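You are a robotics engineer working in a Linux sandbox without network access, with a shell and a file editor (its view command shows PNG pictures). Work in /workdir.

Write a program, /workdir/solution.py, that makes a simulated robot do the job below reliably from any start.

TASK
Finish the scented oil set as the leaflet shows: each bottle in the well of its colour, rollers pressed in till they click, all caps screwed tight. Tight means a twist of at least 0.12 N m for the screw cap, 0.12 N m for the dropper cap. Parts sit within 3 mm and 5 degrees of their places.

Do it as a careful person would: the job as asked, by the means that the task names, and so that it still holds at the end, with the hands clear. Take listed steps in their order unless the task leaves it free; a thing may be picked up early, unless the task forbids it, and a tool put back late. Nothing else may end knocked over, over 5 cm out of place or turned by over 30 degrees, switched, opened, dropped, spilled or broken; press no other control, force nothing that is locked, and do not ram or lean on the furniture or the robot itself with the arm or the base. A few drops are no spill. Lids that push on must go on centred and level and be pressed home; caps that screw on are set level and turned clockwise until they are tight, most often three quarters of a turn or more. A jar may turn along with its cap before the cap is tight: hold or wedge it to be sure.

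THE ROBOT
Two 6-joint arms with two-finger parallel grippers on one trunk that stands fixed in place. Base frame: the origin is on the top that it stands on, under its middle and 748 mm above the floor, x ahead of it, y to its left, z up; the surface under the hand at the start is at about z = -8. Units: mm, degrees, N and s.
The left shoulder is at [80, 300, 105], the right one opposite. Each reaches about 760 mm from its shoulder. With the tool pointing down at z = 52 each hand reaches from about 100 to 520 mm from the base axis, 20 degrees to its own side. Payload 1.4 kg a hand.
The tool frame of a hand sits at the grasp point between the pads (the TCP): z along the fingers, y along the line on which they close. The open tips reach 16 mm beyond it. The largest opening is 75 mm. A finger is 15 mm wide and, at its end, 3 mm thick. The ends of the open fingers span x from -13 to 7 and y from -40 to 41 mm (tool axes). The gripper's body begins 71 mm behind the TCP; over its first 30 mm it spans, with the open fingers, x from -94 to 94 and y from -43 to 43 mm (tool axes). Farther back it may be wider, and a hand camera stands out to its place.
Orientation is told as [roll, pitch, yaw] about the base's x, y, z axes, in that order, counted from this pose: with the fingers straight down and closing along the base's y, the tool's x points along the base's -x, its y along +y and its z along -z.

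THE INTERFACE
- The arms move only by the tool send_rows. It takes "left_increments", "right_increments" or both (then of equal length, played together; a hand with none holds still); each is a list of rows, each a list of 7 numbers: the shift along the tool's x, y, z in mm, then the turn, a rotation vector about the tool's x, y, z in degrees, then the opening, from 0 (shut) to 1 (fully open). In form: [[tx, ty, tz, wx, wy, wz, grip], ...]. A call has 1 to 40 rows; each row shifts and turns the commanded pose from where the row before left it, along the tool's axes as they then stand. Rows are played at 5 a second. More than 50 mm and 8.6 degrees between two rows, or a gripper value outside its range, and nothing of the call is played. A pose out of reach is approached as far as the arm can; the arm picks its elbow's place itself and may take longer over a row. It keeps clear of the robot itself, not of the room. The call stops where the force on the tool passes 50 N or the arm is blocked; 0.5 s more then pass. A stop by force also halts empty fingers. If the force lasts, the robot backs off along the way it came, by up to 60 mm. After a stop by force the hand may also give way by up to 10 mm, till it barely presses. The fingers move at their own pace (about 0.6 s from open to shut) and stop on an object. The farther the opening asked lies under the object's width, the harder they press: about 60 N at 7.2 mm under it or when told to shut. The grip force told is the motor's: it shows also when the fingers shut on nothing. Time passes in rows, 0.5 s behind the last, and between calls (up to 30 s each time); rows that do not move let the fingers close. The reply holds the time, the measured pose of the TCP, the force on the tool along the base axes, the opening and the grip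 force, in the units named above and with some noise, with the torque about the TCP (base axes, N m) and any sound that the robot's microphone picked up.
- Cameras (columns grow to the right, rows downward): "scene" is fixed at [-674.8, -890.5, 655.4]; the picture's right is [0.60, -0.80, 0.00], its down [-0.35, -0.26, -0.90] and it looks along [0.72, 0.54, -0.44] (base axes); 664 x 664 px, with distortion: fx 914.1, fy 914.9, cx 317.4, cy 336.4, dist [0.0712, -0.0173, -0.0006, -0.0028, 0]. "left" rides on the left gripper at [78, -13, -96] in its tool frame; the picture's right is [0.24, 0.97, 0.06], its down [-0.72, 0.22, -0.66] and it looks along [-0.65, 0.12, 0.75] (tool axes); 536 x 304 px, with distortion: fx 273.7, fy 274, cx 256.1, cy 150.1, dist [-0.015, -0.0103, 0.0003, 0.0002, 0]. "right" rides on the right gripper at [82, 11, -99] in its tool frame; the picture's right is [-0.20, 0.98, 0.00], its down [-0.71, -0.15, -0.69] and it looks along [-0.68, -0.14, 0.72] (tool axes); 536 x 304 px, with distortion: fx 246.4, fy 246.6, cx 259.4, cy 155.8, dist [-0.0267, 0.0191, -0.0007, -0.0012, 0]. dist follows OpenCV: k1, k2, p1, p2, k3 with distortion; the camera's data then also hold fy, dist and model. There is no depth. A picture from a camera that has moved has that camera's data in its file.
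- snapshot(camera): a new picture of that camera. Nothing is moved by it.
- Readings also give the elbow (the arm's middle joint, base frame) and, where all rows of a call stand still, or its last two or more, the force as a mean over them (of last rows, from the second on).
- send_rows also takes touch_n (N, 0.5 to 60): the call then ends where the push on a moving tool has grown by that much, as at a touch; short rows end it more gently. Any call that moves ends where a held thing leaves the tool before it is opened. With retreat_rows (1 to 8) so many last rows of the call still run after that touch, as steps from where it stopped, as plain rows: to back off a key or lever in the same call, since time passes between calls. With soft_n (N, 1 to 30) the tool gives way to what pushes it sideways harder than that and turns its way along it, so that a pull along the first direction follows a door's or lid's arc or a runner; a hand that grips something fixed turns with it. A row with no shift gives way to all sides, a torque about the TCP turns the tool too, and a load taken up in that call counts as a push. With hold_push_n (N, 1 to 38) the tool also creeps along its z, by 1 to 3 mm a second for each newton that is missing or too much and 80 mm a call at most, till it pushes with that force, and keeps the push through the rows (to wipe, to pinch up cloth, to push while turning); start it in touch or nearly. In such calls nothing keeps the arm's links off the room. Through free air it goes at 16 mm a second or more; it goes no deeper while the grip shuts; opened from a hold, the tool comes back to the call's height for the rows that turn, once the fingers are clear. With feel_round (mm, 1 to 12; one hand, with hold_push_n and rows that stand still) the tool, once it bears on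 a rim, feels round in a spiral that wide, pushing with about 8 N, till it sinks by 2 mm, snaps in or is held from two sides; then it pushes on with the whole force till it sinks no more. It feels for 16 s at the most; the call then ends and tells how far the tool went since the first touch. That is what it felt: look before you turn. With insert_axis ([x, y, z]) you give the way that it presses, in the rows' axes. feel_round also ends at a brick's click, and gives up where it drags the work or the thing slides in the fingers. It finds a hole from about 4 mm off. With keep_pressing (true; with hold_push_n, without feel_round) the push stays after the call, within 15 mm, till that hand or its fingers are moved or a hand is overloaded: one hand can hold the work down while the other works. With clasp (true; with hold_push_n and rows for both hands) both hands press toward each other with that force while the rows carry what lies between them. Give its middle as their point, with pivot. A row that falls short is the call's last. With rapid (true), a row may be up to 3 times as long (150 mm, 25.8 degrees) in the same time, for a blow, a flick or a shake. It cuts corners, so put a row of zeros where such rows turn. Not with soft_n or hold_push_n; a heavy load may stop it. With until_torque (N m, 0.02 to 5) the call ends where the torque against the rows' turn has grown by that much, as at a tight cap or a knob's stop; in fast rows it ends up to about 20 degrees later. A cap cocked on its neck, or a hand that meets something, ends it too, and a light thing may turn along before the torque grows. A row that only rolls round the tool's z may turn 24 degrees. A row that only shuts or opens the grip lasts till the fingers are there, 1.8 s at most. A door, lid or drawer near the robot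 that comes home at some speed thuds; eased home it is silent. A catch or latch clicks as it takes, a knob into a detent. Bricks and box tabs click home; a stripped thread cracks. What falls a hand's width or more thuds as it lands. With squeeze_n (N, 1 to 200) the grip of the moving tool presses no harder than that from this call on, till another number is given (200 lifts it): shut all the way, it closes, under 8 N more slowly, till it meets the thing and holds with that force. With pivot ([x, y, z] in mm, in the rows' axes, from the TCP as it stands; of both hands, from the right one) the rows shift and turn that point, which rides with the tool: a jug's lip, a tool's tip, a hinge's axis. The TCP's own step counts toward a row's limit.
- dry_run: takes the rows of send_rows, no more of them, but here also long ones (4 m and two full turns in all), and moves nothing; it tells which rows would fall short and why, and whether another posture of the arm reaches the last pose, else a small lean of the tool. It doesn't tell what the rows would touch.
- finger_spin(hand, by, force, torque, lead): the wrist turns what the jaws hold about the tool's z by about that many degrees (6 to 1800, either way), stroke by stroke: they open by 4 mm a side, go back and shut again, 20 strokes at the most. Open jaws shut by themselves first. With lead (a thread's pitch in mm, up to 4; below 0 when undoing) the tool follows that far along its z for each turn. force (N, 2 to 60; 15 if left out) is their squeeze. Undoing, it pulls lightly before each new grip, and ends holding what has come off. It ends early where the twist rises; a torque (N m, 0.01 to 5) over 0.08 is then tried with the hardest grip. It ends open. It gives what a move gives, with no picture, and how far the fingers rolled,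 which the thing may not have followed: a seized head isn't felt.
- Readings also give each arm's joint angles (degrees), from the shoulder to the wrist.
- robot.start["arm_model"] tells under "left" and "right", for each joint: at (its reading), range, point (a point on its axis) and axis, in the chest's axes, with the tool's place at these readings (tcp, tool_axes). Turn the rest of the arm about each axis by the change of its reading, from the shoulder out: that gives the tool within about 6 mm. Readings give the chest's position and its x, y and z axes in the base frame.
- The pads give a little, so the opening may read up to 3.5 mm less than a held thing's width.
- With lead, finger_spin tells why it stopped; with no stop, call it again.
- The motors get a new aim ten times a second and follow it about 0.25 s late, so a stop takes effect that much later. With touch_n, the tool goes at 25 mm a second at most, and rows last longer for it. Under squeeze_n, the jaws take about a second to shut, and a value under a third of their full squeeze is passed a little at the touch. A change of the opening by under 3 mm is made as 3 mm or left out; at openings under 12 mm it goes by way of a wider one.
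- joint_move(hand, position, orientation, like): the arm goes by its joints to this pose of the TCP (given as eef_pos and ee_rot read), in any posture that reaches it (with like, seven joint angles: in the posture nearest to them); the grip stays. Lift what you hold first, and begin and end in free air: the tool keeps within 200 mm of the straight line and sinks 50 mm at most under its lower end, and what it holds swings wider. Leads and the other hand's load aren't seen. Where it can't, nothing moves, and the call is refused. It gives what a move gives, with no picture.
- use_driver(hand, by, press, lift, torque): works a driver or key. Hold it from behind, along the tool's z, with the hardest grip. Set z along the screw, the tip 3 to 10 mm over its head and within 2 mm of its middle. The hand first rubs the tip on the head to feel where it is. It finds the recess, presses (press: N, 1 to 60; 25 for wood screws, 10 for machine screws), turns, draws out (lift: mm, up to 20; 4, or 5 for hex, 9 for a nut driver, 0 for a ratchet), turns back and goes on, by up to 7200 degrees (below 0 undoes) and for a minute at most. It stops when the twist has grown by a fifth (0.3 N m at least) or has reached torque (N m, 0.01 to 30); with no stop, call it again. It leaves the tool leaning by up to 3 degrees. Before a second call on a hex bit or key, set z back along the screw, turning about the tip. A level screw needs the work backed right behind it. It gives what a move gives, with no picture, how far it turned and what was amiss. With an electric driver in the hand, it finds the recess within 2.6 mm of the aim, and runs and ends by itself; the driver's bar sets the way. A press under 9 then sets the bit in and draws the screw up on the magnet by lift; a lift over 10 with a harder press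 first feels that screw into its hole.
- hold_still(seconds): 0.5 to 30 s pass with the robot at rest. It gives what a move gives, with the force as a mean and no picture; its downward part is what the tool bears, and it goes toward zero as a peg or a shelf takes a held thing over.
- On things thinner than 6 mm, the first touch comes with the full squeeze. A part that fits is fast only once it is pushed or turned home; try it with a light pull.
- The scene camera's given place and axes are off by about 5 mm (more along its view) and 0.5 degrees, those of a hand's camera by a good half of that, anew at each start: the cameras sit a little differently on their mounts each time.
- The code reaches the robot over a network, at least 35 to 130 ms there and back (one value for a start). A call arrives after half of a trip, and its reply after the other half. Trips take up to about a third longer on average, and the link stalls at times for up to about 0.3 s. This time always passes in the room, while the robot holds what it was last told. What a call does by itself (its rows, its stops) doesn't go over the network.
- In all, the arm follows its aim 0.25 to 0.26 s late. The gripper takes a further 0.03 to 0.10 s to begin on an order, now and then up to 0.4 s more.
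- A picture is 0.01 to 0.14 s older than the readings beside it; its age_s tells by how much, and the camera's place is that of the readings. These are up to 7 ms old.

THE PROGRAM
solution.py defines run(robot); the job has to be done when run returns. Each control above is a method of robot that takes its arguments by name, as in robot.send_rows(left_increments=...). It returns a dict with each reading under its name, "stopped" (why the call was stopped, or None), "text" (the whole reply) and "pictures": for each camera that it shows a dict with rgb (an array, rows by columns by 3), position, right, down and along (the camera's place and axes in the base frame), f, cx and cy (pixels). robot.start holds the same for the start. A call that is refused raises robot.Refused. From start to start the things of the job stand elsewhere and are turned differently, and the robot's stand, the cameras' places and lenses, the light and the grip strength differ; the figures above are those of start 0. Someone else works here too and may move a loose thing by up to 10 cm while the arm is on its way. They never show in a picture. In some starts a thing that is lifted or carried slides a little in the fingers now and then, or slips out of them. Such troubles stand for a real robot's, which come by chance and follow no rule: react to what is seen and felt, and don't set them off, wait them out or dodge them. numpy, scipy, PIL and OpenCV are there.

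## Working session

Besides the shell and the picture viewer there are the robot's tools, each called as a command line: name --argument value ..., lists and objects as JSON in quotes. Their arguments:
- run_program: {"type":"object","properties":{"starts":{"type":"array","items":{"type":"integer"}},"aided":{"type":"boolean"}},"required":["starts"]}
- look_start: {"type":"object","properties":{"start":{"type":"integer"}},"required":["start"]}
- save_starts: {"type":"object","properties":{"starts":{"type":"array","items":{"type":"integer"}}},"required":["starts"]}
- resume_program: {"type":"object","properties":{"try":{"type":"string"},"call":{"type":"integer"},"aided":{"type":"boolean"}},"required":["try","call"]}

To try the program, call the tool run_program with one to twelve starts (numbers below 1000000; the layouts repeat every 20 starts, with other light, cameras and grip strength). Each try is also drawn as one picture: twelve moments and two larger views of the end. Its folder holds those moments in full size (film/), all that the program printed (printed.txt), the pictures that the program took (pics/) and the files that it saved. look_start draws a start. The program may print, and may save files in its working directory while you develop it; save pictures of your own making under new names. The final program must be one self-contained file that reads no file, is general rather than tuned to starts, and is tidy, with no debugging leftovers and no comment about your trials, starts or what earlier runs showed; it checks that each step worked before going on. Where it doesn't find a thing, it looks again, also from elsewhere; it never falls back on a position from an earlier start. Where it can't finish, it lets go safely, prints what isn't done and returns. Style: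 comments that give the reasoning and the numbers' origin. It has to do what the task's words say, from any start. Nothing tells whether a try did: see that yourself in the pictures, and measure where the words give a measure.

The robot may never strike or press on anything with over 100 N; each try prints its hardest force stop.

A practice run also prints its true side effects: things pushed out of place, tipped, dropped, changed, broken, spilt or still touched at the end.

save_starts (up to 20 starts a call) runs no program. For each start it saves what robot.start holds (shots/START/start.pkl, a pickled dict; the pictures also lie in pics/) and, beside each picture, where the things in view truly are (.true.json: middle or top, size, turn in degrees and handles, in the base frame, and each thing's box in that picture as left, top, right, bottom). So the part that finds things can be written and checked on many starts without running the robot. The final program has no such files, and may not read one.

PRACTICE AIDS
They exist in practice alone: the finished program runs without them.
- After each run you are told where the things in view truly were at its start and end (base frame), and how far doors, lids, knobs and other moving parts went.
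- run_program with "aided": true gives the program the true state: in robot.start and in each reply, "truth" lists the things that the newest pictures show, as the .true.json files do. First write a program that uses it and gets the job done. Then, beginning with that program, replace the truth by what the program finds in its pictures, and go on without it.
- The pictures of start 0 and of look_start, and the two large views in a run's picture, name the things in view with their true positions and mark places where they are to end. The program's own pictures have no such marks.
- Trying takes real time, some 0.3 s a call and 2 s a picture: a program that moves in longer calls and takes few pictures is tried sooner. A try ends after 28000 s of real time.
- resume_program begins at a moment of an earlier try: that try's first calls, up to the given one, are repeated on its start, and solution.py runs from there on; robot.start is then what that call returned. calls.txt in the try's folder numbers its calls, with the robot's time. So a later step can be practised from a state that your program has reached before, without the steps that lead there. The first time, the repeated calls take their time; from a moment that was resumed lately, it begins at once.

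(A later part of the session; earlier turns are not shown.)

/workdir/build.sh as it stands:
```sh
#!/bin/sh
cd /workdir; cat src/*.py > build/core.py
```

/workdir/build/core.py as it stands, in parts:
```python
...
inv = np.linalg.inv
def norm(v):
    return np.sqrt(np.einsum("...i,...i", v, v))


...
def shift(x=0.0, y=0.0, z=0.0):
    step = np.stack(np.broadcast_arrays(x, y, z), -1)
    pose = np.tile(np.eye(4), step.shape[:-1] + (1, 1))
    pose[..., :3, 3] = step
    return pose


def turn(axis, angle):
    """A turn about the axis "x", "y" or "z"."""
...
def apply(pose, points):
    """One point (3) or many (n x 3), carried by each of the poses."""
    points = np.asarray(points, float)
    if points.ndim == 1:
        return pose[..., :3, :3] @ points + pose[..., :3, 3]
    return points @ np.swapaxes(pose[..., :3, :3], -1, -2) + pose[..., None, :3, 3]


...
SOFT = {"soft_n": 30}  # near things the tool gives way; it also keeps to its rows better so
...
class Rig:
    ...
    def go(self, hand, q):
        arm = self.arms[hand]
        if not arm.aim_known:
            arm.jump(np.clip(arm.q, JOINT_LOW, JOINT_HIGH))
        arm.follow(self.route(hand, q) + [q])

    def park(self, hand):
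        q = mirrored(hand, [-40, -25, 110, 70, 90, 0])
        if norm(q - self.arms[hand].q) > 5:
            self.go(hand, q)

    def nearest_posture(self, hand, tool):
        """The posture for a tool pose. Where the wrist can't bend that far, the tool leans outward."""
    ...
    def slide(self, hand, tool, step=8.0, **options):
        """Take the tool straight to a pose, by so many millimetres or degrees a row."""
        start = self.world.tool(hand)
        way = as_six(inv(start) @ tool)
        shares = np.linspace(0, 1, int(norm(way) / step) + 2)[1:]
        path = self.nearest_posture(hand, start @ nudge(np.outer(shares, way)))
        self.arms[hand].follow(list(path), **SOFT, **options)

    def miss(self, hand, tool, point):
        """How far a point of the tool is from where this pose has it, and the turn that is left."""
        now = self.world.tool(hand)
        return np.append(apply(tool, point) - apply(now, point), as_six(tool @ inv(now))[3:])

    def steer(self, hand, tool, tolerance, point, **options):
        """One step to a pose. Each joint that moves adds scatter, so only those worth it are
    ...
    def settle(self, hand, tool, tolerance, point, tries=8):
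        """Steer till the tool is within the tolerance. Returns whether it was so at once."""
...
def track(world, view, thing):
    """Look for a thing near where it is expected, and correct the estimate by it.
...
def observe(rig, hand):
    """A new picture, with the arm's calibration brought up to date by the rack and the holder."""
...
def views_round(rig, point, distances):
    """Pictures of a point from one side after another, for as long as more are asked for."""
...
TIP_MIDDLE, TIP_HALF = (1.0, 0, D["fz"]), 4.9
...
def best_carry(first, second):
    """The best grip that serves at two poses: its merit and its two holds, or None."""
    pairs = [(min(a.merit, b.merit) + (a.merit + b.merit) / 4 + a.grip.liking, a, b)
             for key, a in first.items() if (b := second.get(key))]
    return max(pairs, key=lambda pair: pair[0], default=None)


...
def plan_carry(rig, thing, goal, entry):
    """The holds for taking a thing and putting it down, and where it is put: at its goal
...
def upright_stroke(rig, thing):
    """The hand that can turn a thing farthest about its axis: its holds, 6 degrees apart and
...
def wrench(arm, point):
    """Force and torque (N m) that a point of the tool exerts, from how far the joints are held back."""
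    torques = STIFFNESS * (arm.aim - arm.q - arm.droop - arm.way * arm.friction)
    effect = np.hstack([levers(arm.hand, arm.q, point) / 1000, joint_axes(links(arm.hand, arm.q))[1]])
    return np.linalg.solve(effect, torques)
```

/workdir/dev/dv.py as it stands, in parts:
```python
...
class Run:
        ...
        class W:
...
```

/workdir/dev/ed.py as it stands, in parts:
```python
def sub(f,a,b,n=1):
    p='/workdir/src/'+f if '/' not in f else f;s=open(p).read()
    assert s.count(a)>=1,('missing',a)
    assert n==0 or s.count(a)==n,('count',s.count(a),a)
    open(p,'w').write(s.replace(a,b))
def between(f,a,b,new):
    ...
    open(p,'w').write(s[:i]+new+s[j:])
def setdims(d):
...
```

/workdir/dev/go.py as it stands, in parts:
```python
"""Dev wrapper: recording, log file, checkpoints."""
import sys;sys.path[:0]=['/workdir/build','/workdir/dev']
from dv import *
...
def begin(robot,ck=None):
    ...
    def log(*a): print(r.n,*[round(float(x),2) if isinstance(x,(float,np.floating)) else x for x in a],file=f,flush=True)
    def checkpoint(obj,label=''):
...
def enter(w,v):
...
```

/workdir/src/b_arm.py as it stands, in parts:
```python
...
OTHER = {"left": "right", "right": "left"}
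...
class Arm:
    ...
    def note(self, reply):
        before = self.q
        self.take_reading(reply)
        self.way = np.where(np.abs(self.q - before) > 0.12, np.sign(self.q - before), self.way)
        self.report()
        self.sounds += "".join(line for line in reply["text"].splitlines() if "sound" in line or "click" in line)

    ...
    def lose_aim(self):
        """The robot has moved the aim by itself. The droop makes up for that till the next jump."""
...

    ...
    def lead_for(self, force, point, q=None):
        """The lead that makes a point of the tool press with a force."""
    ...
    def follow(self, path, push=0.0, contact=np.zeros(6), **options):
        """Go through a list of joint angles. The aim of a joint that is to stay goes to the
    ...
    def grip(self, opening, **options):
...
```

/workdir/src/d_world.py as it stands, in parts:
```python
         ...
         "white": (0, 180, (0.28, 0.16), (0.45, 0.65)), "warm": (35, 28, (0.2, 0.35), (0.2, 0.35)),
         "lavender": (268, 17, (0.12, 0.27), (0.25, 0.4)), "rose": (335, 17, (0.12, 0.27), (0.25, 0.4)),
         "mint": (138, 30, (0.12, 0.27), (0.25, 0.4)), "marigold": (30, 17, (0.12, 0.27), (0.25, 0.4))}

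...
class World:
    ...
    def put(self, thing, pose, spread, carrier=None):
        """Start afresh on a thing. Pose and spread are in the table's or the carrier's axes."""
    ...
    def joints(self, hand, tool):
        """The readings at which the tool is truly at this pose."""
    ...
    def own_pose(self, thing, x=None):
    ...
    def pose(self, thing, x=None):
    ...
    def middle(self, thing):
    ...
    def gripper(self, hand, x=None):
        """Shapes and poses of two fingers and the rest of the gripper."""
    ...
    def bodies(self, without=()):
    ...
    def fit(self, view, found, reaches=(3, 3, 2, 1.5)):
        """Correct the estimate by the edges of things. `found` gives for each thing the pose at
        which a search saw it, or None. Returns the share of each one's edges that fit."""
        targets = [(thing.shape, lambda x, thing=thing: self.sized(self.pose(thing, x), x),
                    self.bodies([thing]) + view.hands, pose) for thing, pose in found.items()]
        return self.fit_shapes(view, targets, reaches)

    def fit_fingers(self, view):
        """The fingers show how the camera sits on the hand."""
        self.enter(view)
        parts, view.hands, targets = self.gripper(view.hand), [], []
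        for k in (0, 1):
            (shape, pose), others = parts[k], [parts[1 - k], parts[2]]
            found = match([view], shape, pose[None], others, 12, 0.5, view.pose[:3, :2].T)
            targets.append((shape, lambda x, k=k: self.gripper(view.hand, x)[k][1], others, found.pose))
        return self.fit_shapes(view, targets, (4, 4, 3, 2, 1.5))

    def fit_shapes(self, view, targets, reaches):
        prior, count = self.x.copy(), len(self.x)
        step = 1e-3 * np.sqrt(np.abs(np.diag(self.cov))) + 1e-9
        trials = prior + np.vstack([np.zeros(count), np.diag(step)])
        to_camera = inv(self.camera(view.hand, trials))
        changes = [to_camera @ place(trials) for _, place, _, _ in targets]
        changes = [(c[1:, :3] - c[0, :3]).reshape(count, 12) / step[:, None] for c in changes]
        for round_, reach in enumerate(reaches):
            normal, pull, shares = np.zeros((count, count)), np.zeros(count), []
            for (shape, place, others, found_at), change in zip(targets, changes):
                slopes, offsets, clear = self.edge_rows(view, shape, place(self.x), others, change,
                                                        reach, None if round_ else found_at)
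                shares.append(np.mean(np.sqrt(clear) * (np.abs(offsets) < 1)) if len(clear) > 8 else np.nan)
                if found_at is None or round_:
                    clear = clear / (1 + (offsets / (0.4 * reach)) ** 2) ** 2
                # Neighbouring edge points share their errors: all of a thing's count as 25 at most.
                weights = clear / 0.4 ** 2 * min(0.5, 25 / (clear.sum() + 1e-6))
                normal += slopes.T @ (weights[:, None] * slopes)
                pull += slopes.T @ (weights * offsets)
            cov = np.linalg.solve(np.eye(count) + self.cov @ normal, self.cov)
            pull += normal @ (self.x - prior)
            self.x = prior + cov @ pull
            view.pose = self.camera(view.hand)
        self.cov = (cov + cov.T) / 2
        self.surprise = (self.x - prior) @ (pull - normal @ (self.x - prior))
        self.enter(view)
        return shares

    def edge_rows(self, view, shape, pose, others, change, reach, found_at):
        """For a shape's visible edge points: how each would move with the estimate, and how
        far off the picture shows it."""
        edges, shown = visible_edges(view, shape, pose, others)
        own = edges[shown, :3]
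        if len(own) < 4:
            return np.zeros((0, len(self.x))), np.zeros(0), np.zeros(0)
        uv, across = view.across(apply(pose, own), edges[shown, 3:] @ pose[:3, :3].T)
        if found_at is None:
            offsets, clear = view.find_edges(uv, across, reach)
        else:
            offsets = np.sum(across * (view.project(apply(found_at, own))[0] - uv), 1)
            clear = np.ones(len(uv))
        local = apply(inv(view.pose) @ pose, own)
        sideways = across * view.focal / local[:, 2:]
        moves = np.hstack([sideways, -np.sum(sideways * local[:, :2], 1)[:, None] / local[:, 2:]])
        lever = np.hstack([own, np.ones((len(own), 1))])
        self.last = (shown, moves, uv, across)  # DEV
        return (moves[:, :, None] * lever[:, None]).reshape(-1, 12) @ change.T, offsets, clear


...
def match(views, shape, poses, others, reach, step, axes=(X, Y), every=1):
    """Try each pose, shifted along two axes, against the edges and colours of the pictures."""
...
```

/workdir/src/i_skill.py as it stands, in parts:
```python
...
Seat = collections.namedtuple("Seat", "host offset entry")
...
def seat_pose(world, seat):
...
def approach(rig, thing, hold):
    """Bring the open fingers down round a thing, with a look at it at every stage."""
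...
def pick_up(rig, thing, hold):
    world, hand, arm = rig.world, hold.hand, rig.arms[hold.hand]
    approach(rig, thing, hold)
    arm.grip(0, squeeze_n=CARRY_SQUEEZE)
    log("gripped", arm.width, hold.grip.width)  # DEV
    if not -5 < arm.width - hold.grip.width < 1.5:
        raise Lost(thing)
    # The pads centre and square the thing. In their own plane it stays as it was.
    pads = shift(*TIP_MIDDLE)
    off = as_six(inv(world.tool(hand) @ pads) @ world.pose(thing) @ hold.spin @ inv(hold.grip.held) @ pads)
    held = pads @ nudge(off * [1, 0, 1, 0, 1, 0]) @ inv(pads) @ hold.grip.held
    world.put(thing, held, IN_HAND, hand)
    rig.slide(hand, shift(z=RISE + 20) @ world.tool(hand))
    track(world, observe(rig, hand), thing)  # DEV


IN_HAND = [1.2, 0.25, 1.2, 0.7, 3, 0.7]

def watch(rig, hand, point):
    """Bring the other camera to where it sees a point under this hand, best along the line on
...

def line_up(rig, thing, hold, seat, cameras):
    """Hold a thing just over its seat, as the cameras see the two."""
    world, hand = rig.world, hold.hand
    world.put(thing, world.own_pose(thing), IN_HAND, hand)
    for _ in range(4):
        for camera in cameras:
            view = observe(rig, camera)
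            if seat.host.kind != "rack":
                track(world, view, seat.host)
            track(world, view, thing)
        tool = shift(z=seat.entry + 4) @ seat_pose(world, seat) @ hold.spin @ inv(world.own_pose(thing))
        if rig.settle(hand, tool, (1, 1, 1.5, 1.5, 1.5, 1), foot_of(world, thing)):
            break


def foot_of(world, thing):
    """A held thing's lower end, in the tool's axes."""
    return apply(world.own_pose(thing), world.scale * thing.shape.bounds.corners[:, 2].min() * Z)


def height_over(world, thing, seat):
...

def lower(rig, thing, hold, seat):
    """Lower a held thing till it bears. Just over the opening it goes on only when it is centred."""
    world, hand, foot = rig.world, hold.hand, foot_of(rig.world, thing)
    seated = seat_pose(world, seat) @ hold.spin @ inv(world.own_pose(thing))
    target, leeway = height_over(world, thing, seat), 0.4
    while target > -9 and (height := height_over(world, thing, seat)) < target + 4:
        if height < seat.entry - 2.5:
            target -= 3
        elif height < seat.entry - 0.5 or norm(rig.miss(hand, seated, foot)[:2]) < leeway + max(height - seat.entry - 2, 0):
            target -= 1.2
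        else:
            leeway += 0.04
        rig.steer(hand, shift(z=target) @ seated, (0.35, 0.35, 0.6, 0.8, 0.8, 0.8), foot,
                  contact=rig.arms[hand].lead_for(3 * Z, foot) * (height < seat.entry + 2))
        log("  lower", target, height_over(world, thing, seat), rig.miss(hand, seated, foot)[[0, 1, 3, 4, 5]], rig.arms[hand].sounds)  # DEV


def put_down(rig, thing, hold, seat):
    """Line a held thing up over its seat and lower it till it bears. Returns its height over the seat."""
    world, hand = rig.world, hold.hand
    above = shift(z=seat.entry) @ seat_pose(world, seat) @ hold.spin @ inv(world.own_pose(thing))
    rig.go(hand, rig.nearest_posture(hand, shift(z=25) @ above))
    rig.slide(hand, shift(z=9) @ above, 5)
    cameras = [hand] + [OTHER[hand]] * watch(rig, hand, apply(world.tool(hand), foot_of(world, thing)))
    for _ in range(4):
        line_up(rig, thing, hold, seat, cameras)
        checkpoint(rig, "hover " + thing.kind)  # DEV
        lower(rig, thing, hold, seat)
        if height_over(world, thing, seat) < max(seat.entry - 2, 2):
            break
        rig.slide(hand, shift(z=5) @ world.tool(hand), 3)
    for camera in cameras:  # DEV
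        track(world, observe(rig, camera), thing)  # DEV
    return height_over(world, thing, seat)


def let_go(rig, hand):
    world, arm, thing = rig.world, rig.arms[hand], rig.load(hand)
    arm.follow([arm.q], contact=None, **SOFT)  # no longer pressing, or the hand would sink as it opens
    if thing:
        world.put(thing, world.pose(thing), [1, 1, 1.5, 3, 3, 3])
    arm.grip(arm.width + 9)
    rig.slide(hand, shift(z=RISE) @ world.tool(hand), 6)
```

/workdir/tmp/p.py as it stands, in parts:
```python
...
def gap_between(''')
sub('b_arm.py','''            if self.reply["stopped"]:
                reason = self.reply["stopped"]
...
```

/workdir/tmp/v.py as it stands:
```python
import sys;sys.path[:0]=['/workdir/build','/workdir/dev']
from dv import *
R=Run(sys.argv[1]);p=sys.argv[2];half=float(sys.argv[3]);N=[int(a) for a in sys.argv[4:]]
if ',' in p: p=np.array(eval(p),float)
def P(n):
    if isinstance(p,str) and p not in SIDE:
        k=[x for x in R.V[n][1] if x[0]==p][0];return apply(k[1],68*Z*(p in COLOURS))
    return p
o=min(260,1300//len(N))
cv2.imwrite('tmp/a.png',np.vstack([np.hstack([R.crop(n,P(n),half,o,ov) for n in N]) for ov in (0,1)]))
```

View /workdir/tmp/a.png

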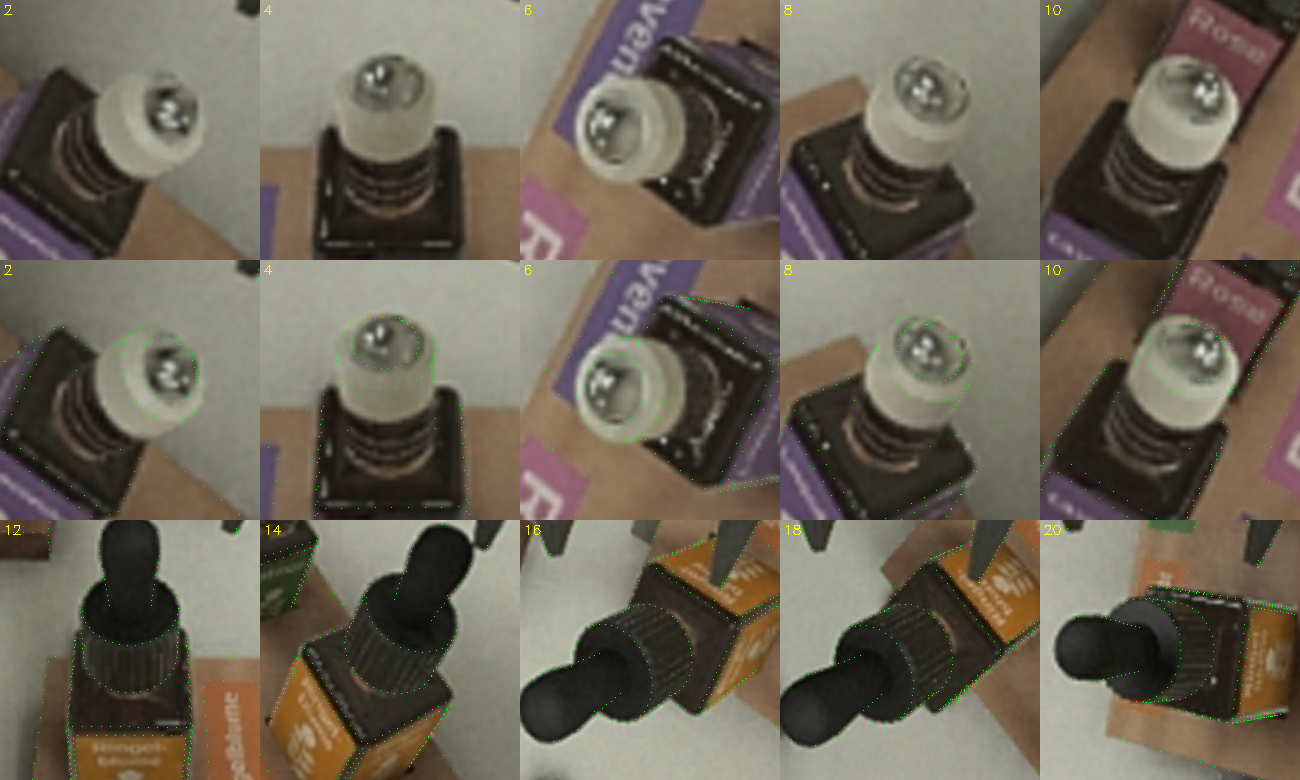

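```bash
cd /workdir; cat > tmp/e1.py <<'E'
import sys;sys.path.insert(0,'dev')
from ed import *
sub('b_arm.py','''"".join(line for line in reply["text"].splitlines() if "sound" in line or "click" in line)''','''str(reply.get("heard", ""))''')
setdims(dict(p_e=4.3,p_c=-7.2))
between('d_world.py','    def fit_fingers','    def fit_shapes','''    def fit_fingers(self, view, hand=None):
        """Its own fingers show how a camera sits on the hand; those of the other hand tie the
        two arms together."""
        self.enter(view)
        hand, reach = (hand, 4) if hand else (view.hand, 12)
        parts, targets = self.gripper(hand), []
        view.hands = self.gripper(OTHER[hand])
        for k in (0, 1):
            (shape, pose), others = parts[k], [parts[1 - k], parts[2], *self.bodies()]
            found = match([view], shape, pose[None], others, reach, 0.5, view.pose[:3, :2].T)
            log("  finger", found.score, int(found.count), (found.pose - pose)[:3, 3])  # DEV
            if found.score > 0.3:
                targets.append((shape, lambda x, k=k: self.gripper(hand, x)[k][1], others + view.hands, found.pose))
        self.fit_shapes(view, targets, (4, 4, 3, 2, 1.5))

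''')
sub('d_world.py','slopes, offsets, clear = self.edge_rows','slopes, offsets, clear, noise = self.edge_rows')
sub('d_world.py','weights = clear / 0.4 ** 2 *','weights = clear / noise ** 2 *')
sub('d_world.py','np.zeros(0), np.zeros(0)\n','np.zeros(0), np.zeros(0), 1.0\n')
sub('d_world.py','''@ change.T, offsets, clear''','''@ change.T, offsets, clear, noise''')
sub('d_world.py','''        self.last = (shown''','''        noise = np.hypot(0.36, 0.15 * view.focal[0] / local[:, 2])  # pixels; the shapes are good to 0.15 mm
        self.last = (shown''')
sub('d_world.py','''                shares.append(np.mean(np.sqrt(clear) * (np.abs(offsets) < 1)) if len(clear) > 8 else np.nan)\n''','')
sub('d_world.py','normal, pull, shares = np.zeros((count, count)), np.zeros(count), []','normal, pull = np.zeros((count, count)), np.zeros(count)')
sub('d_world.py','''        self.enter(view)
        return shares
''','''        self.enter(view)
''')
sub('d_world.py',''' or None. Returns the share of each one's edges that fit."""''',''' or None."""''')
sub('d_world.py','        return self.fit_shapes(view, targets, reaches)','        self.fit_shapes(view, targets, reaches)')
sub('i_skill.py','IN_HAND = [1.2, 0.25, 1.2, 0.7, 3, 0.7]','IN_HAND = [1.2, 0.25, 1.2, 0.7, 1.5, 0.7]')
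sub('i_skill.py','    track(world, observe(rig, hand), thing)  # DEV\n','')
between('i_skill.py','def line_up','def foot_of','''def line_up(rig, thing, hold, seat, cameras):
    """Hold a thing just over its seat, as the cameras see the two."""
    world, hand = rig.world, hold.hand
    world.put(thing, world.own_pose(thing), IN_HAND, hand)
    for _ in range(3):
        for camera in cameras:
            view = observe(rig, camera)
            if seat.host.kind != "rack":
                track(world, view, seat.host)
            if camera != hand:
                world.fit_fingers(view, hand)
            track(world, view, thing)
        tool = shift(z=seat.entry + 4) @ seat_pose(world, seat) @ hold.spin @ inv(world.own_pose(thing))
        if rig.settle(hand, tool, (1.5, 1.5, 2, 1.5, 1.5, 1.2), foot_of(world, thing)):
            break
        cameras = cameras[:1]


''')
between('i_skill.py','def lower(','def let_go','''def lower(rig, thing, hold, seat):
    """Lower a held thing till it bears. Just over the opening it goes on only when it is centred.
    Returns whether it has gone in."""
    world, hand, foot = rig.world, hold.hand, foot_of(rig.world, thing)
    seated = seat_pose(world, seat) @ hold.spin @ inv(world.own_pose(thing))
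    target, leeway = height_over(world, thing, seat), 0.4
    if target < seat.entry - 1:
        seated = shift(*-rig.miss(hand, seated, foot)[:2]) @ seated
    while target > -9 and (height := height_over(world, thing, seat)) < target + 4:
        if height < seat.entry - 2.5:
            target -= 3
        elif height < seat.entry - 0.5 or norm(rig.miss(hand, seated, foot)[:2]) < leeway + max(height - seat.entry - 2, 0):
            target -= 1.2
        else:
            leeway += 0.06
        rig.steer(hand, shift(z=target) @ seated, (0.35, 0.35, 0.6, 0.8, 0.8, 0.8), foot,
                  contact=rig.arms[hand].lead_for(3 * Z, foot) * (height < seat.entry + 2))
        log("  lower", target, height_over(world, thing, seat), rig.miss(hand, seated, foot)[[0, 1, 3, 4, 5]], rig.arms[hand].sounds)  # DEV
    return height_over(world, thing, seat) < max(seat.entry - 2.5, 3)


def tap_round(rig, thing, hold, seat):
    """A thing bears on the rim: tap it down at places ever farther out, each time with a little
    sideways rub, till it sinks. The fits leave less play than the cameras can resolve."""
    world, arm, foot = rig.world, rig.arms[hold.hand], foot_of(rig.world, thing)
    seated = seat_pose(world, seat) @ hold.spin @ inv(world.own_pose(thing))
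    rim = min(height_over(world, thing, seat), seat.entry + 2)
    for count in range(22):
        around = turn("z", 137.5 * count)  # the golden angle spreads them evenly
        here, there = -rig.miss(arm.hand, seated, foot)[:3] * [1, 1, 0], apply(around, 0.45 * count ** 0.5 * X)
        rub = apply(around, 0.7 * Y)
        way = np.array([here + 2 * Z, there - rub + 2 * Z, there - rub + Z, there - rub, there - Z, there + rub - 2 * Z, there - 4 * Z])
        arm.follow(list(rig.nearest_posture(arm.hand, shift(*(way + rim * Z).T) @ seated)), contact=None, **SOFT)
        log("  tap", there[:2], height_over(world, thing, seat), -rig.miss(arm.hand, seated, foot)[:2])  # DEV
        if height_over(world, thing, seat) < rim - 1.7:
            return True
    return False


def put_down(rig, thing, hold, seat):
    """Line a held thing up over its seat and lower it till it bears. Returns its height over the seat."""
    world, hand = rig.world, hold.hand
    above = shift(z=seat.entry) @ seat_pose(world, seat) @ hold.spin @ inv(world.own_pose(thing))
    rig.go(hand, rig.nearest_posture(hand, shift(z=25) @ above))
    rig.slide(hand, shift(z=9) @ above, 5)
    cameras = [OTHER[hand]] * watch(rig, hand, apply(world.tool(hand), foot_of(world, thing))) + [hand]
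    for _ in range(3):
        line_up(rig, thing, hold, seat, cameras)
        checkpoint(rig, "hover " + thing.kind)  # DEV
        if lower(rig, thing, hold, seat) or tap_round(rig, thing, hold, seat) and lower(rig, thing, hold, seat):
            break
        rig.slide(hand, shift(z=5) @ world.tool(hand), 3)
    return height_over(world, thing, seat)


''')
E
python3 tmp/e1.py; ./build.sh; cat > solution.py <<'E'
import sys;sys.path[:0]=['/workdir/build','/workdir/dev']
from go import *
def tr(r,k): return [[v for a,v in t.items() if a in('centre','turn','yaw','turn_deg','yaw_deg')] for t in r.truth if k in t['name'] and t['centre'][2]>30]
def run(robot):
    t=time.time();r,rig=begin(robot,'/workdir/runs/019_start10/ck102.pkl');w=rig.world;log=core.log
    J=((rig.parts['cap'][0],'lavender',60),(rig.parts['cap'][1],'rose',60),(rig.parts['dropper'][0],'marigold',65))
    for i,(b,c,z0) in enumerate(J):
        if b.kind=='cap':
            seat=Seat(rig.parts[c][0],shift(z=w.scale*z0),w.scale*(77.3-z0))
            for k in range(3):
                a,z,spare=plan_carry(rig,b,seat_pose(w,seat),seat.entry)
                pick_up(rig,b,a);h=put_down(rig,b,z,seat if spare is None else Seat(rig.rack,inv(w.pose(rig.rack))@spare,0));print(c,round(h,1),end='; ')
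                let_go(rig,a.hand)
                if spare is None: w.put(b,seat_pose(w,seat)@shift(z=2),[.6,.6,2,0,0,0]);rig.parts['roller'][i].anchor=None
                track(w,observe(rig,OTHER[a.hand]),b);rig.park(OTHER[a.hand]);rig.park(a.hand)
                if spare is None: break
        core.checkpoint(rig,c)
        S=upright_stroke(rig,b);h=S[0];arm=rig.arms[h.hand]
        approach(rig,b,h);core.checkpoint(rig,'at '+c);log('truth',tr(r,'cap'),(w.pose(b)-w.pose(rig.parts[c][0]))[:3,3]/w.scale)
        for k in range(5):
            arm.grip(0,squeeze_n=18);z=w.tool(h.hand)[2,3]
            for i in range(1,len(S),5):
                Tn=np.array([w.pose(b)@x.spin@inv(x.grip.held) for x in S[i:i+5]]);Tn[:,2,3]=w.tool(h.hand)[2,3];Q=w.joints(h.hand,Tn)
                arm.follow(list(Q),push=arm.lead_for(-4*Z,TIP_MIDDLE,Q),contact=None);W=wrench(arm,TIP_MIDDLE)
                log('turn',i,rig.miss(h.hand,Tn[-1],TIP_MIDDLE)[[0,1,5]].round(1),w.tool(h.hand)[2,3]-z,W[:3].round(),W[5],arm.moment[2],arm.width,arm.sounds)
            observe(rig,h.hand);log('truth',tr(r,'cap'))
            arm.follow([arm.q],contact=None);arm.grip(h.grip.opening)
            if W[5]<-.2: break
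            arm.follow(list(w.joints(h.hand,np.array([w.pose(b)@x.spin@inv(x.grip.held) for x in S[::-1]]))))
            rig.settle(h.hand,w.pose(b)@h.spin@inv(h.grip.held),(.9,.9,.8,2,2,2),TIP_MIDDLE)
        let_go(rig,h.hand);w.put(b,w.pose(b),[.6,.6,2,0,0,0])
        for v in itertools.islice(views_round(rig,w.middle(b),[165,195]),2): track(w,v,rig.parts[c][0]);track(w,v,b)
        log('truth',tr(r,'cap'),(w.pose(b)-w.pose(rig.parts[c][0]))[:3,3]/w.scale);rig.park('left');rig.park('right');core.checkpoint(rig,c)
    print(round(time.time()-t),r.n,[t for t in r.truth if 'drop' in t['name']])
E
```

```text
(no output)
```

resume_program --try "019_start10" --call 833 --aided true

```text
start 10: the program ran to its end; ended at 1506 s after 311 calls; force stops 0; side effects: none; picture: runs/020_start10/film.png
truly, at the start (base frame, mm): lavender oil bottle middle [255.0, 235.0, 27.0], turned 10.0 degrees; rose oil bottle middle [319.0, 339.0, 27.0], turned 52.0 degrees; mint oil bottle middle [399.0, 252.0, 27.0], turned 139.0 degrees; marigold oil bottle middle [455.0, 400.0, 28.0], turned -13.0 degrees; roller insert middle [247.0, -318.0, 1.0], turned 64.0 degrees; screw cap middle [282.0, -129.0, 5.0], turned -19.0 degrees; roller insert middle [273.0, -78.0, 1.0], turned -137.0 degrees; screw cap middle [206.0, 87.0, 5.0], turned -159.0 degrees; roller insert middle [224.0, -81.0, 1.0], turned 156.0 degrees; screw cap middle [453.0, -19.0, 5.0], turned -117.0 degrees; dropper cap middle [427.0, -319.0, 6.0], turned -45.0 degrees; leaflet middle [618.0, 139.0, 131.0], turned -86.0 degrees; lavender jar middle [618.0, -433.0, 57.0], turned -55.0 degrees; mint jar middle [703.0, -341.0, 68.0], turned -145.0 degrees; camomile jar middle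 [672.0, 576.0, 68.0], turned -111.0 degrees
truly, at the end (base frame, mm): lavender oil bottle middle [313.0, 189.0, 32.0], turned -3.0 degrees; rose oil bottle middle [312.0, 132.0, 32.0], turned 87.0 degrees; mint oil bottle middle [311.0, 75.0, 32.0], turned 179.0 degrees; marigold oil bottle middle [311.0, 19.0, 34.0], turned -2.0 degrees; roller insert middle [311.0, 75.0, 67.0], turned -142.0 degrees; screw cap middle [312.0, 132.0, 72.0], turned 135.0 degrees; screw cap middle [313.0, 189.0, 68.0], turned 21.0 degrees; screw cap middle [453.0, -19.0, 5.0], turned -117.0 degrees; dropper cap middle [311.0, 19.0, 60.0], turned 86.0 degrees; lavender jar middle [618.0, -433.0, 57.0], turned -55.0 degrees
lavender 2.1; lavender 2.7; rose 2.2; 398 311 [{'name': 'dropper cap', 'centre': [311.0, 19.0, 60.0], 'size': [24.0, 24.0, 91.0], 'yaw': 86.0, 'tilt': 0, 'foot_top_z': [14.0, 105.0]}]
```

```bash
cd /workdir; dev/lg 020_start10 0 900 'turn|truth|plan|STOP|tap' | cut -c1-100 | head -60
```

```text
0 plan cap 9.33 left lean 105 slack 11 w 22 6.04 6.12 1 [187.09 47.72]
31 plan cap 11.02 left lean 58 slack 11 w 22 5.49 5.65 1 None
88 truth [[[313.0, 189.0, 74.0], 123.0], [[311.0, 19.0, 62.0], -163.0]] [1.09 -.1 63.29]
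90 turn 1 [.4 .2 -.3] -.56 [2. -2. -3.] -.18 .08 21.1 
91 turn 6 [.1 -.4 -.4] -.89 [1. -0. -3.] -.1 .08 21.1 
92 turn 11 [.5 -.3 -.4] -.85 [0. -1. -4.] -.08 .06 21.1 
93 turn 16 [.5 -.2 -.5] -1.08 [-1. -1. -4.] -.08 .09 21.1 
94 turn 21 [1.2 .1 -.2] -1.39 [4. -2. -2.] .02 .04 21.1 
95 turn 26 [1.1 .4 -.2] -1.55 [0. -0. -4.] -.02 .08 21.1 
96 turn 31 [1.1 .1 -.5] -1.89 [2. -0. -3.] -.03 .03 21.1 
97 turn 36 [1. -.5 -.2] -2.09 [2. 0. -3.] -.06 .05 21.1 
98 truth [[[313.0, 189.0, 73.0], -116.0], [[311.0, 19.0, 62.0], -163.0]]
106 turn 1 [1.2 1.1 -.3] -.7 [3. -2. -2.] -.27 .09 21.1 
107 turn 6 [1.1 -0. -.8] -.75 [1. -0. -4.] -.13 .1 21.1 
108 turn 11 [1.4 -.2 -.8] -1.09 [3. -2. -2.] -.24 .09 21.1 
109 turn 16 [1.3 -.3 -.6] -1.21 [-0. -1. -4.] -.1 .05 21.1 
110 turn 21 [1.7 -.2 -.6] -1.11 [3. -2. -3.] -.05 .06 21.1 
111 turn 26 [.9 -.8 -.7] -1.31 [2. -1. -3.] -.05 .07 21.1 
112 turn 31 [.9 -.9 -.7] -1.71 [6. -4. -1.] .15 .05 21.1 
113 turn 36 [.5 -.4 -.6] -1.78 [3. -1. -3.] -.05 .08 21.1 
114 truth [[[312.0, 189.0, 72.0], 5.0], [[311.0, 19.0, 62.0], -163.0]]
126 turn 1 [.2 -.1 -.4] -.72 [1. -2. -3.] -.17 .04 21.1 
127 turn 6 [-.2 -.6 -1.] -.92 [2. -0. -3.] -.2 .08 21.1 
128 turn 11 [0. .1 -.5] -.98 [2. -1. -3.] -.13 .05 21.1 
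129 turn 16 [.1 .6 -.3] -1.3 [-0. 0. -4.] -.04 .06 21.1 
130 turn 21 [.8 .9 -.6] -1.32 [2. -0. -3.] -.07 .08 21.1 
131 turn 26 [1.2 .8 -.3] -1.26 [1. 0. -4.] -.03 .04 21.1 
132 turn 31 [1.8 .4 -.5] -1.67 [6. -2. -1.] .12 .05 21.1 
133 turn 36 [1.8 -.1 -.4] -1.74 [4. -1. -2.] -.02 .03 21.1 
134 truth [[[312.0, 189.0, 71.0], 127.0], [[311.0, 19.0, 62.0], -163.0]]
142 turn 1 [.6 .9 -.2] -.73 [1. -1. -3.] -.14 .08 21.1 
143 turn 6 [.6 -.2 -.7] -2.22 [3. -0. -2.] -.22 .04 20.7 
144 turn 11 [.8 0. -.7] -2.16 [4. -2. -2.] -.22 .1 20.7 
145 turn 16 [.8 -.1 -.5] -2.37 [2. -1. -3.] -.09 .04 20.7 
146 turn 21 [1.2 -.5 -.3] -2.55 [9. -5. 0.] .06 .07 20.7 
147 turn 26 [1.3 .6 -.3] -2.64 [4. -1. -2.] .06 .08 20.7 
148 turn 31 [1.6 .2 -.6] -2.6 [4. -1. -2.] .04 .04 20.7 
149 turn 36 [.7 -.4 -.3] -2.91 [1. -0. -3.] -.05 .06 20.7 
150 truth [[[313.0, 189.0, 69.0], -100.0], [[311.0, 19.0, 62.0], -163.0]]
157 turn 1 [1. 1. -.6] -.57 [1. -2. -3.] -.24 .06 20.7 
158 turn 6 [.7 -.1 -1.] -.91 [3. -0. -3.] -.26 .06 20.6 
159 turn 11 [1.3 .2 -.8] -1.06 [-1. 0. -4.] -.1 .03 20.6 
160 turn 16 [1.5 -.3 -.7] -1.2 [2. -1. -3.] -.11 .06 20.7 
161 turn 21 [1.2 -.6 -.8] -1.27 [4. -2. -2.] -.08 .08 20.6 
162 turn 26 [1.4 -.2 -1.] -1.54 [3. -0. -3.] -.09 .07 20.6 
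163 turn 31 [1.3 -.2 -.8] -1.68 [4. -1. -2.] -.01 .08 20.6 
164 turn 36 [1. .1 -.8] -1.93 [-1. 2. -5.] -.27 .07 20.6 
165 truth [[[313.0, 189.0, 68.0], 21.0], [[311.0, 19.0, 62.0], -163.0]]
174 truth [[[313.0, 189.0, 68.0], 21.0], [[311.0, 19.0, 62.0], -163.0]] [.29 .73 57.17]
175 plan cap 11.82 right lean -64 slack 11 w 22 5.99 6.34 1 None
227 truth [[[313.0, 133.0, 74.0], -121.0], [[313.0, 189.0, 68.0], 21.0], [[311.0, 19.0, 62.0], -163.
229 turn 1 [-.2 -.4 -.5] -.67 [1. -2. -3.] -.17 .05 21.1 
230 turn 6 [-1.5 -.5 -.5] -1.04 [-1. -0. -4.] .01 .07 21.0 
231 turn 11 [-.6 1.1 -.6] -1.43 [2. -1. -3.] -.15 .07 20.8 
232 turn 16 [-.4 1.6 -.2] -1.12 [-1. 1. -1.] -.02 .05 20.8 
233 turn 21 [.2 1.8 -.3] -1.45 [4. -2. -2.] .01 .05 20.8 
234 turn 26 [.9 2.1 -.6] -1.81 [0. 0. -4.] -.09 .06 20.8 
235 turn 31 [1.5 1.4 -.6] -1.86 [1. 0. -4.] -.1 .04 20.8 
236 turn 36 [2.5 1.1 -.3] -2.07 [5. -1. -2.] -.01 .09 20.8 
237 truth [[[312.0, 132.0, 73.0], 9.0], [[313.0, 189.0, 68.0], 21.0], [[311.0, 19.0, 62.0], -163.0]]
```

```bash
cd /workdir; dev/lg 020_start10 238 900 'turn|truth|plan|STOP|tap' | cut -c1-140 | head -40; python3 tmp/v.py 020_start10 lavender 30 88 150 172 174
```

```text
244 turn 1 [-.2 .1 -.3] -1.12 [1. -1. -3.] -.12 .04 20.6 
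245 turn 6 [-.8 -.4 -.8] -1.01 [1. -0. -4.] -.14 .06 20.6 
246 turn 11 [-.8 .9 -.5] -.96 [-1. 1. -4.] -.05 .07 20.6 
247 turn 16 [-.5 1.5 -.6] -.85 [-5. 4. -3.] -.05 .04 20.6 
248 turn 21 [.3 1.8 -.5] -1.09 [-1. 2. -5.] -.1 .09 20.6 
249 turn 26 [.8 1.5 -.4] -1.28 [0. 1. -4.] -.07 .05 20.6 
250 turn 31 [1.8 1.8 -.8] -1.59 [2. 2. -4.] -.2 .07 20.6 
251 turn 36 [2.3 1.4 -.6] -1.58 [1. 2. -4.] -.23 .08 20.6 
252 truth [[[312.0, 132.0, 72.0], 135.0], [[313.0, 189.0, 68.0], 21.0], [[311.0, 19.0, 62.0], -163.0]]
261 truth [[[312.0, 132.0, 72.0], 135.0], [[313.0, 189.0, 68.0], 21.0], [[311.0, 19.0, 62.0], -163.0]] [.24 .24 61.14]
273 truth [[[312.0, 132.0, 72.0], 135.0], [[313.0, 189.0, 68.0], 21.0], [[311.0, 19.0, 62.0], -163.0]] [-.03 .1 67.79]
275 turn 1 [.3 1. -.2] -1.04 [4. -5. -1.] -.4 .07 22.9 
276 turn 6 [-.9 .6 -.8] -1.33 [4. -3. -2.] -.33 .09 22.9 
277 turn 11 [-.6 1. -.3] -1.58 [3. -3. -2.] -.17 .09 22.9 
278 turn 16 [-.2 1.2 -.5] -1.86 [-2. 2. -5.] -.05 .07 22.8 
279 turn 21 [-.1 1. -.8] -1.78 [4. -4. -2.] -.06 .05 22.8 
280 turn 26 [.6 1.1 -.8] -2.2 [1. -1. -3.] -.1 .05 22.6 
281 turn 31 [-0. .5 -.4] -2.2 [-1. 2. -5.] -.17 .09 22.6 
282 turn 36 [-.1 .3 -.1] -2.65 [1. -1. -3.] -.01 .06 22.6 
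283 truth [[[312.0, 132.0, 72.0], 135.0], [[313.0, 189.0, 68.0], 21.0], [[311.0, 19.0, 61.0], -38.0]]
293 turn 1 [-.6 .2 -.2] -.95 [0. -2. -3.] -.11 .09 22.5 
294 turn 6 [-2.2 -.2 -.9] -.71 [5. -5. -1.] -.42 .04 22.5 
295 turn 11 [-1.3 1.1 -.6] -1.11 [7. -7. 1.] -.4 .05 22.5 
296 turn 16 [-.8 2.4 -.4] -1.12 [6. -6. -0.] -.15 .04 22.5 
297 turn 21 [-.3 2.5 -.4] -1.23 [-2. 3. -6.] -.11 .05 22.5 
298 turn 26 [.3 2.4 -.5] -1.43 [-3. 5. -6.] -.23 .05 22.5 
299 turn 31 [.9 1.6 -.5] -1.58 [-2. 3. -5.] -.21 .06 22.5 
300 turn 36 [2. 1.3 -.5] -1.75 [1. 1. -4.] -.21 .06 22.5 
301 truth [[[312.0, 132.0, 72.0], 135.0], [[313.0, 189.0, 68.0], 21.0], [[311.0, 19.0, 60.0], 85.0]]
310 truth [[[312.0, 132.0, 72.0], 135.0], [[313.0, 189.0, 68.0], 21.0], [[311.0, 19.0, 60.0], 86.0]] [-.26 -.22 64.96]Traceback (most recent call last):
  File "/workdir/tmp/v.py", line 10, in <module>
    cv2.imwrite('tmp/a.png',np.vstack([np.hstack([R.crop(n,P(n),half,o,ov) for n in N]) for ov in (0,1)]))
                                                           ~^^^
  File "/workdir/tmp/v.py", line 7, in P
    k=[x for x in R.V[n][1] if x[0]==p][0];return apply(k[1],68*Z*(p in COLOURS))
                  ~~~^^^
KeyError: 88
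```

```bash
cd /workdir; cat > solution.py <<'E'
import sys;sys.path[:0]=['/workdir/build','/workdir/dev']
from go import *
def tr(r,p): return [(t['name'][:3],t['centre'][2],t['foot_top_z'],t['yaw'],t['tilt']) for t in r.truth if 'cap' in t['name'] and norm((t['centre']-p)[:2])<20]
def run(robot):
    t=time.time();r,rig=begin(robot,'/workdir/runs/020_start10/ck311.pkl');w=rig.world;log=core.log
    J=((rig.parts['cap'][0],'lavender',3),(rig.parts['dropper'][0],'marigold',5),(rig.parts['cap'][1],'rose',0))
    for i,(b,c,N) in enumerate(J):
        S=upright_stroke(rig,b);h=S[0 if N else len(S)//3];arm=rig.arms[h.hand]
        approach(rig,b,h)
        for k in range(N):
            arm.grip(0,squeeze_n=25);z=w.tool(h.hand)[2,3];M=[]
            for i in range(1,len(S),4):
                Tn=np.array([w.pose(b)@x.spin@inv(x.grip.held) for x in S[i:i+4]]);Tn[:,2,3]=w.tool(h.hand)[2,3];Q=w.joints(h.hand,Tn)
                arm.follow(list(Q),push=arm.lead_for(-1*Z,TIP_MIDDLE,Q),contact=None);M.append([arm.moment[2]*100,(arm.aim-arm.q-arm.droop)[5]*10])
                if arm.moment[2]>.25: break
            observe(rig,h.hand);log('truth',*np.array(M).T.round().astype(int),tr(r,w.middle(b)),arm.sounds)
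            arm.follow([arm.q],contact=None);arm.grip(h.grip.opening)
            if M[-1][0]>25: break
            arm.follow(list(w.joints(h.hand,np.array([w.pose(b)@x.spin@inv(x.grip.held) for x in S[::-1]]))))
            rig.settle(h.hand,w.pose(b)@h.spin@inv(h.grip.held),(.9,.9,.8,2,2,2),TIP_MIDDLE)
        if not N:
            arm.grip(arm.opening,squeeze_n=200)
            for k in range(2):
                rep=r.finger_spin(hand=h.hand,by=720,force=20,torque=.25,lead=1.9);arm.note(rep);arm.lose_aim();arm.opening=arm.width
                observe(rig,h.hand);log('truth',tr(r,w.middle(b)),rep['stopped'],[l for l in rep['text'].splitlines() if not l.startswith(('left_','right_','chest','t:','left j','right j'))])
        let_go(rig,h.hand);rig.park(h.hand);core.checkpoint(rig,c)
E
```

```text
(no output)
```

resume_program --try "020_start10" --call 1144 --aided true

```text
start 10: the program ran to its end; ended at 1738 s after 129 calls; force stops 0; side effects: none; picture: runs/021_start10/film.png
truly, at the start (base frame, mm): lavender oil bottle middle [255.0, 235.0, 27.0], turned 10.0 degrees; rose oil bottle middle [319.0, 339.0, 27.0], turned 52.0 degrees; mint oil bottle middle [399.0, 252.0, 27.0], turned 139.0 degrees; marigold oil bottle middle [455.0, 400.0, 28.0], turned -13.0 degrees; roller insert middle [247.0, -318.0, 1.0], turned 64.0 degrees; screw cap middle [282.0, -129.0, 5.0], turned -19.0 degrees; roller insert middle [273.0, -78.0, 1.0], turned -137.0 degrees; screw cap middle [206.0, 87.0, 5.0], turned -159.0 degrees; roller insert middle [224.0, -81.0, 1.0], turned 156.0 degrees; screw cap middle [453.0, -19.0, 5.0], turned -117.0 degrees; dropper cap middle [427.0, -319.0, 6.0], turned -45.0 degrees; leaflet middle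 [618.0, 139.0, 131.0], turned -86.0 degrees; lavender jar middle [618.0, -433.0, 57.0], turned -55.0 degrees; mint jar middle [703.0, -341.0, 68.0], turned -145.0 degrees; camomile jar middle [672.0, 576.0, 68.0], turned -111.0 degrees
truly, at the end (base frame, mm): lavender oil bottle middle [313.0, 189.0, 32.0], turned -1.0 degrees; rose oil bottle middle [312.0, 133.0, 32.0], turned 89.0 degrees; mint oil bottle middle [311.0, 75.0, 32.0], turned 179.0 degrees; marigold oil bottle middle [311.0, 19.0, 34.0], turned -3.0 degrees; roller insert middle [311.0, 75.0, 67.0], turned -142.0 degrees; screw cap middle [312.0, 133.0, 71.0], turned -1.0 degrees; screw cap middle [313.0, 189.0, 68.0], turned -82.0 degrees; screw cap middle [453.0, -19.0, 5.0], turned -117.0 degrees; dropper cap middle [311.0, 19.0, 55.0], turned -11.0 degrees; lavender jar middle [618.0, -433.0, 57.0], turned -55.0 degrees
```

```bash
cd /workdir; grep -E 'truth|STOP' runs/021_start10/log.txt | sed -E 's/ +/ /g' | cut -c1-500
```

```text
19 truth [ 9 7 9 17 18 20 28] [ 5 7 4 11 16 19 16] [('scr', 68.0, [53.0, 82.0], -85.0, 0)] 
48 truth [ 8 6 6 5 9 7 4 10 5 4] [ 4 5 8 4 6 6 6 5 6 11] [('dro', 59.0, [13.0, 104.0], -151.0, 1)] 
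68 truth [ 5 9 7 10 4 8 7 5 8 9] [ 8 6 6 9 12 9 11 9 8 11] [('dro', 57.0, [12.0, 103.0], -31.0, 1)] 
86 truth [6 2 8 5 5 2 7 9 5 8] [ 9 9 7 6 7 11 12 11 10 10] [('dro', 56.0, [10.0, 102.0], 89.0, 1)] 
104 truth [ 4 7 7 19 15 25 26] [ 8 7 8 13 15 18 21] [('dro', 55.0, [10.0, 101.0], -11.0, 0)] 
122 truth [('scr', 72.0, [57.0, 86.0], 2.0, 2)] the arm has no room for the strokes ['fingers rolled: 143.0', 'strokes: 5', 'stopped: the arm has no room for the strokes']
124 truth [('scr', 72.0, [57.0, 87.0], -1.0, 4)] the grip shut on nothing ['fingers rolled: 2.0', 'strokes: 2', 'stopped: the grip shut on nothing']
```

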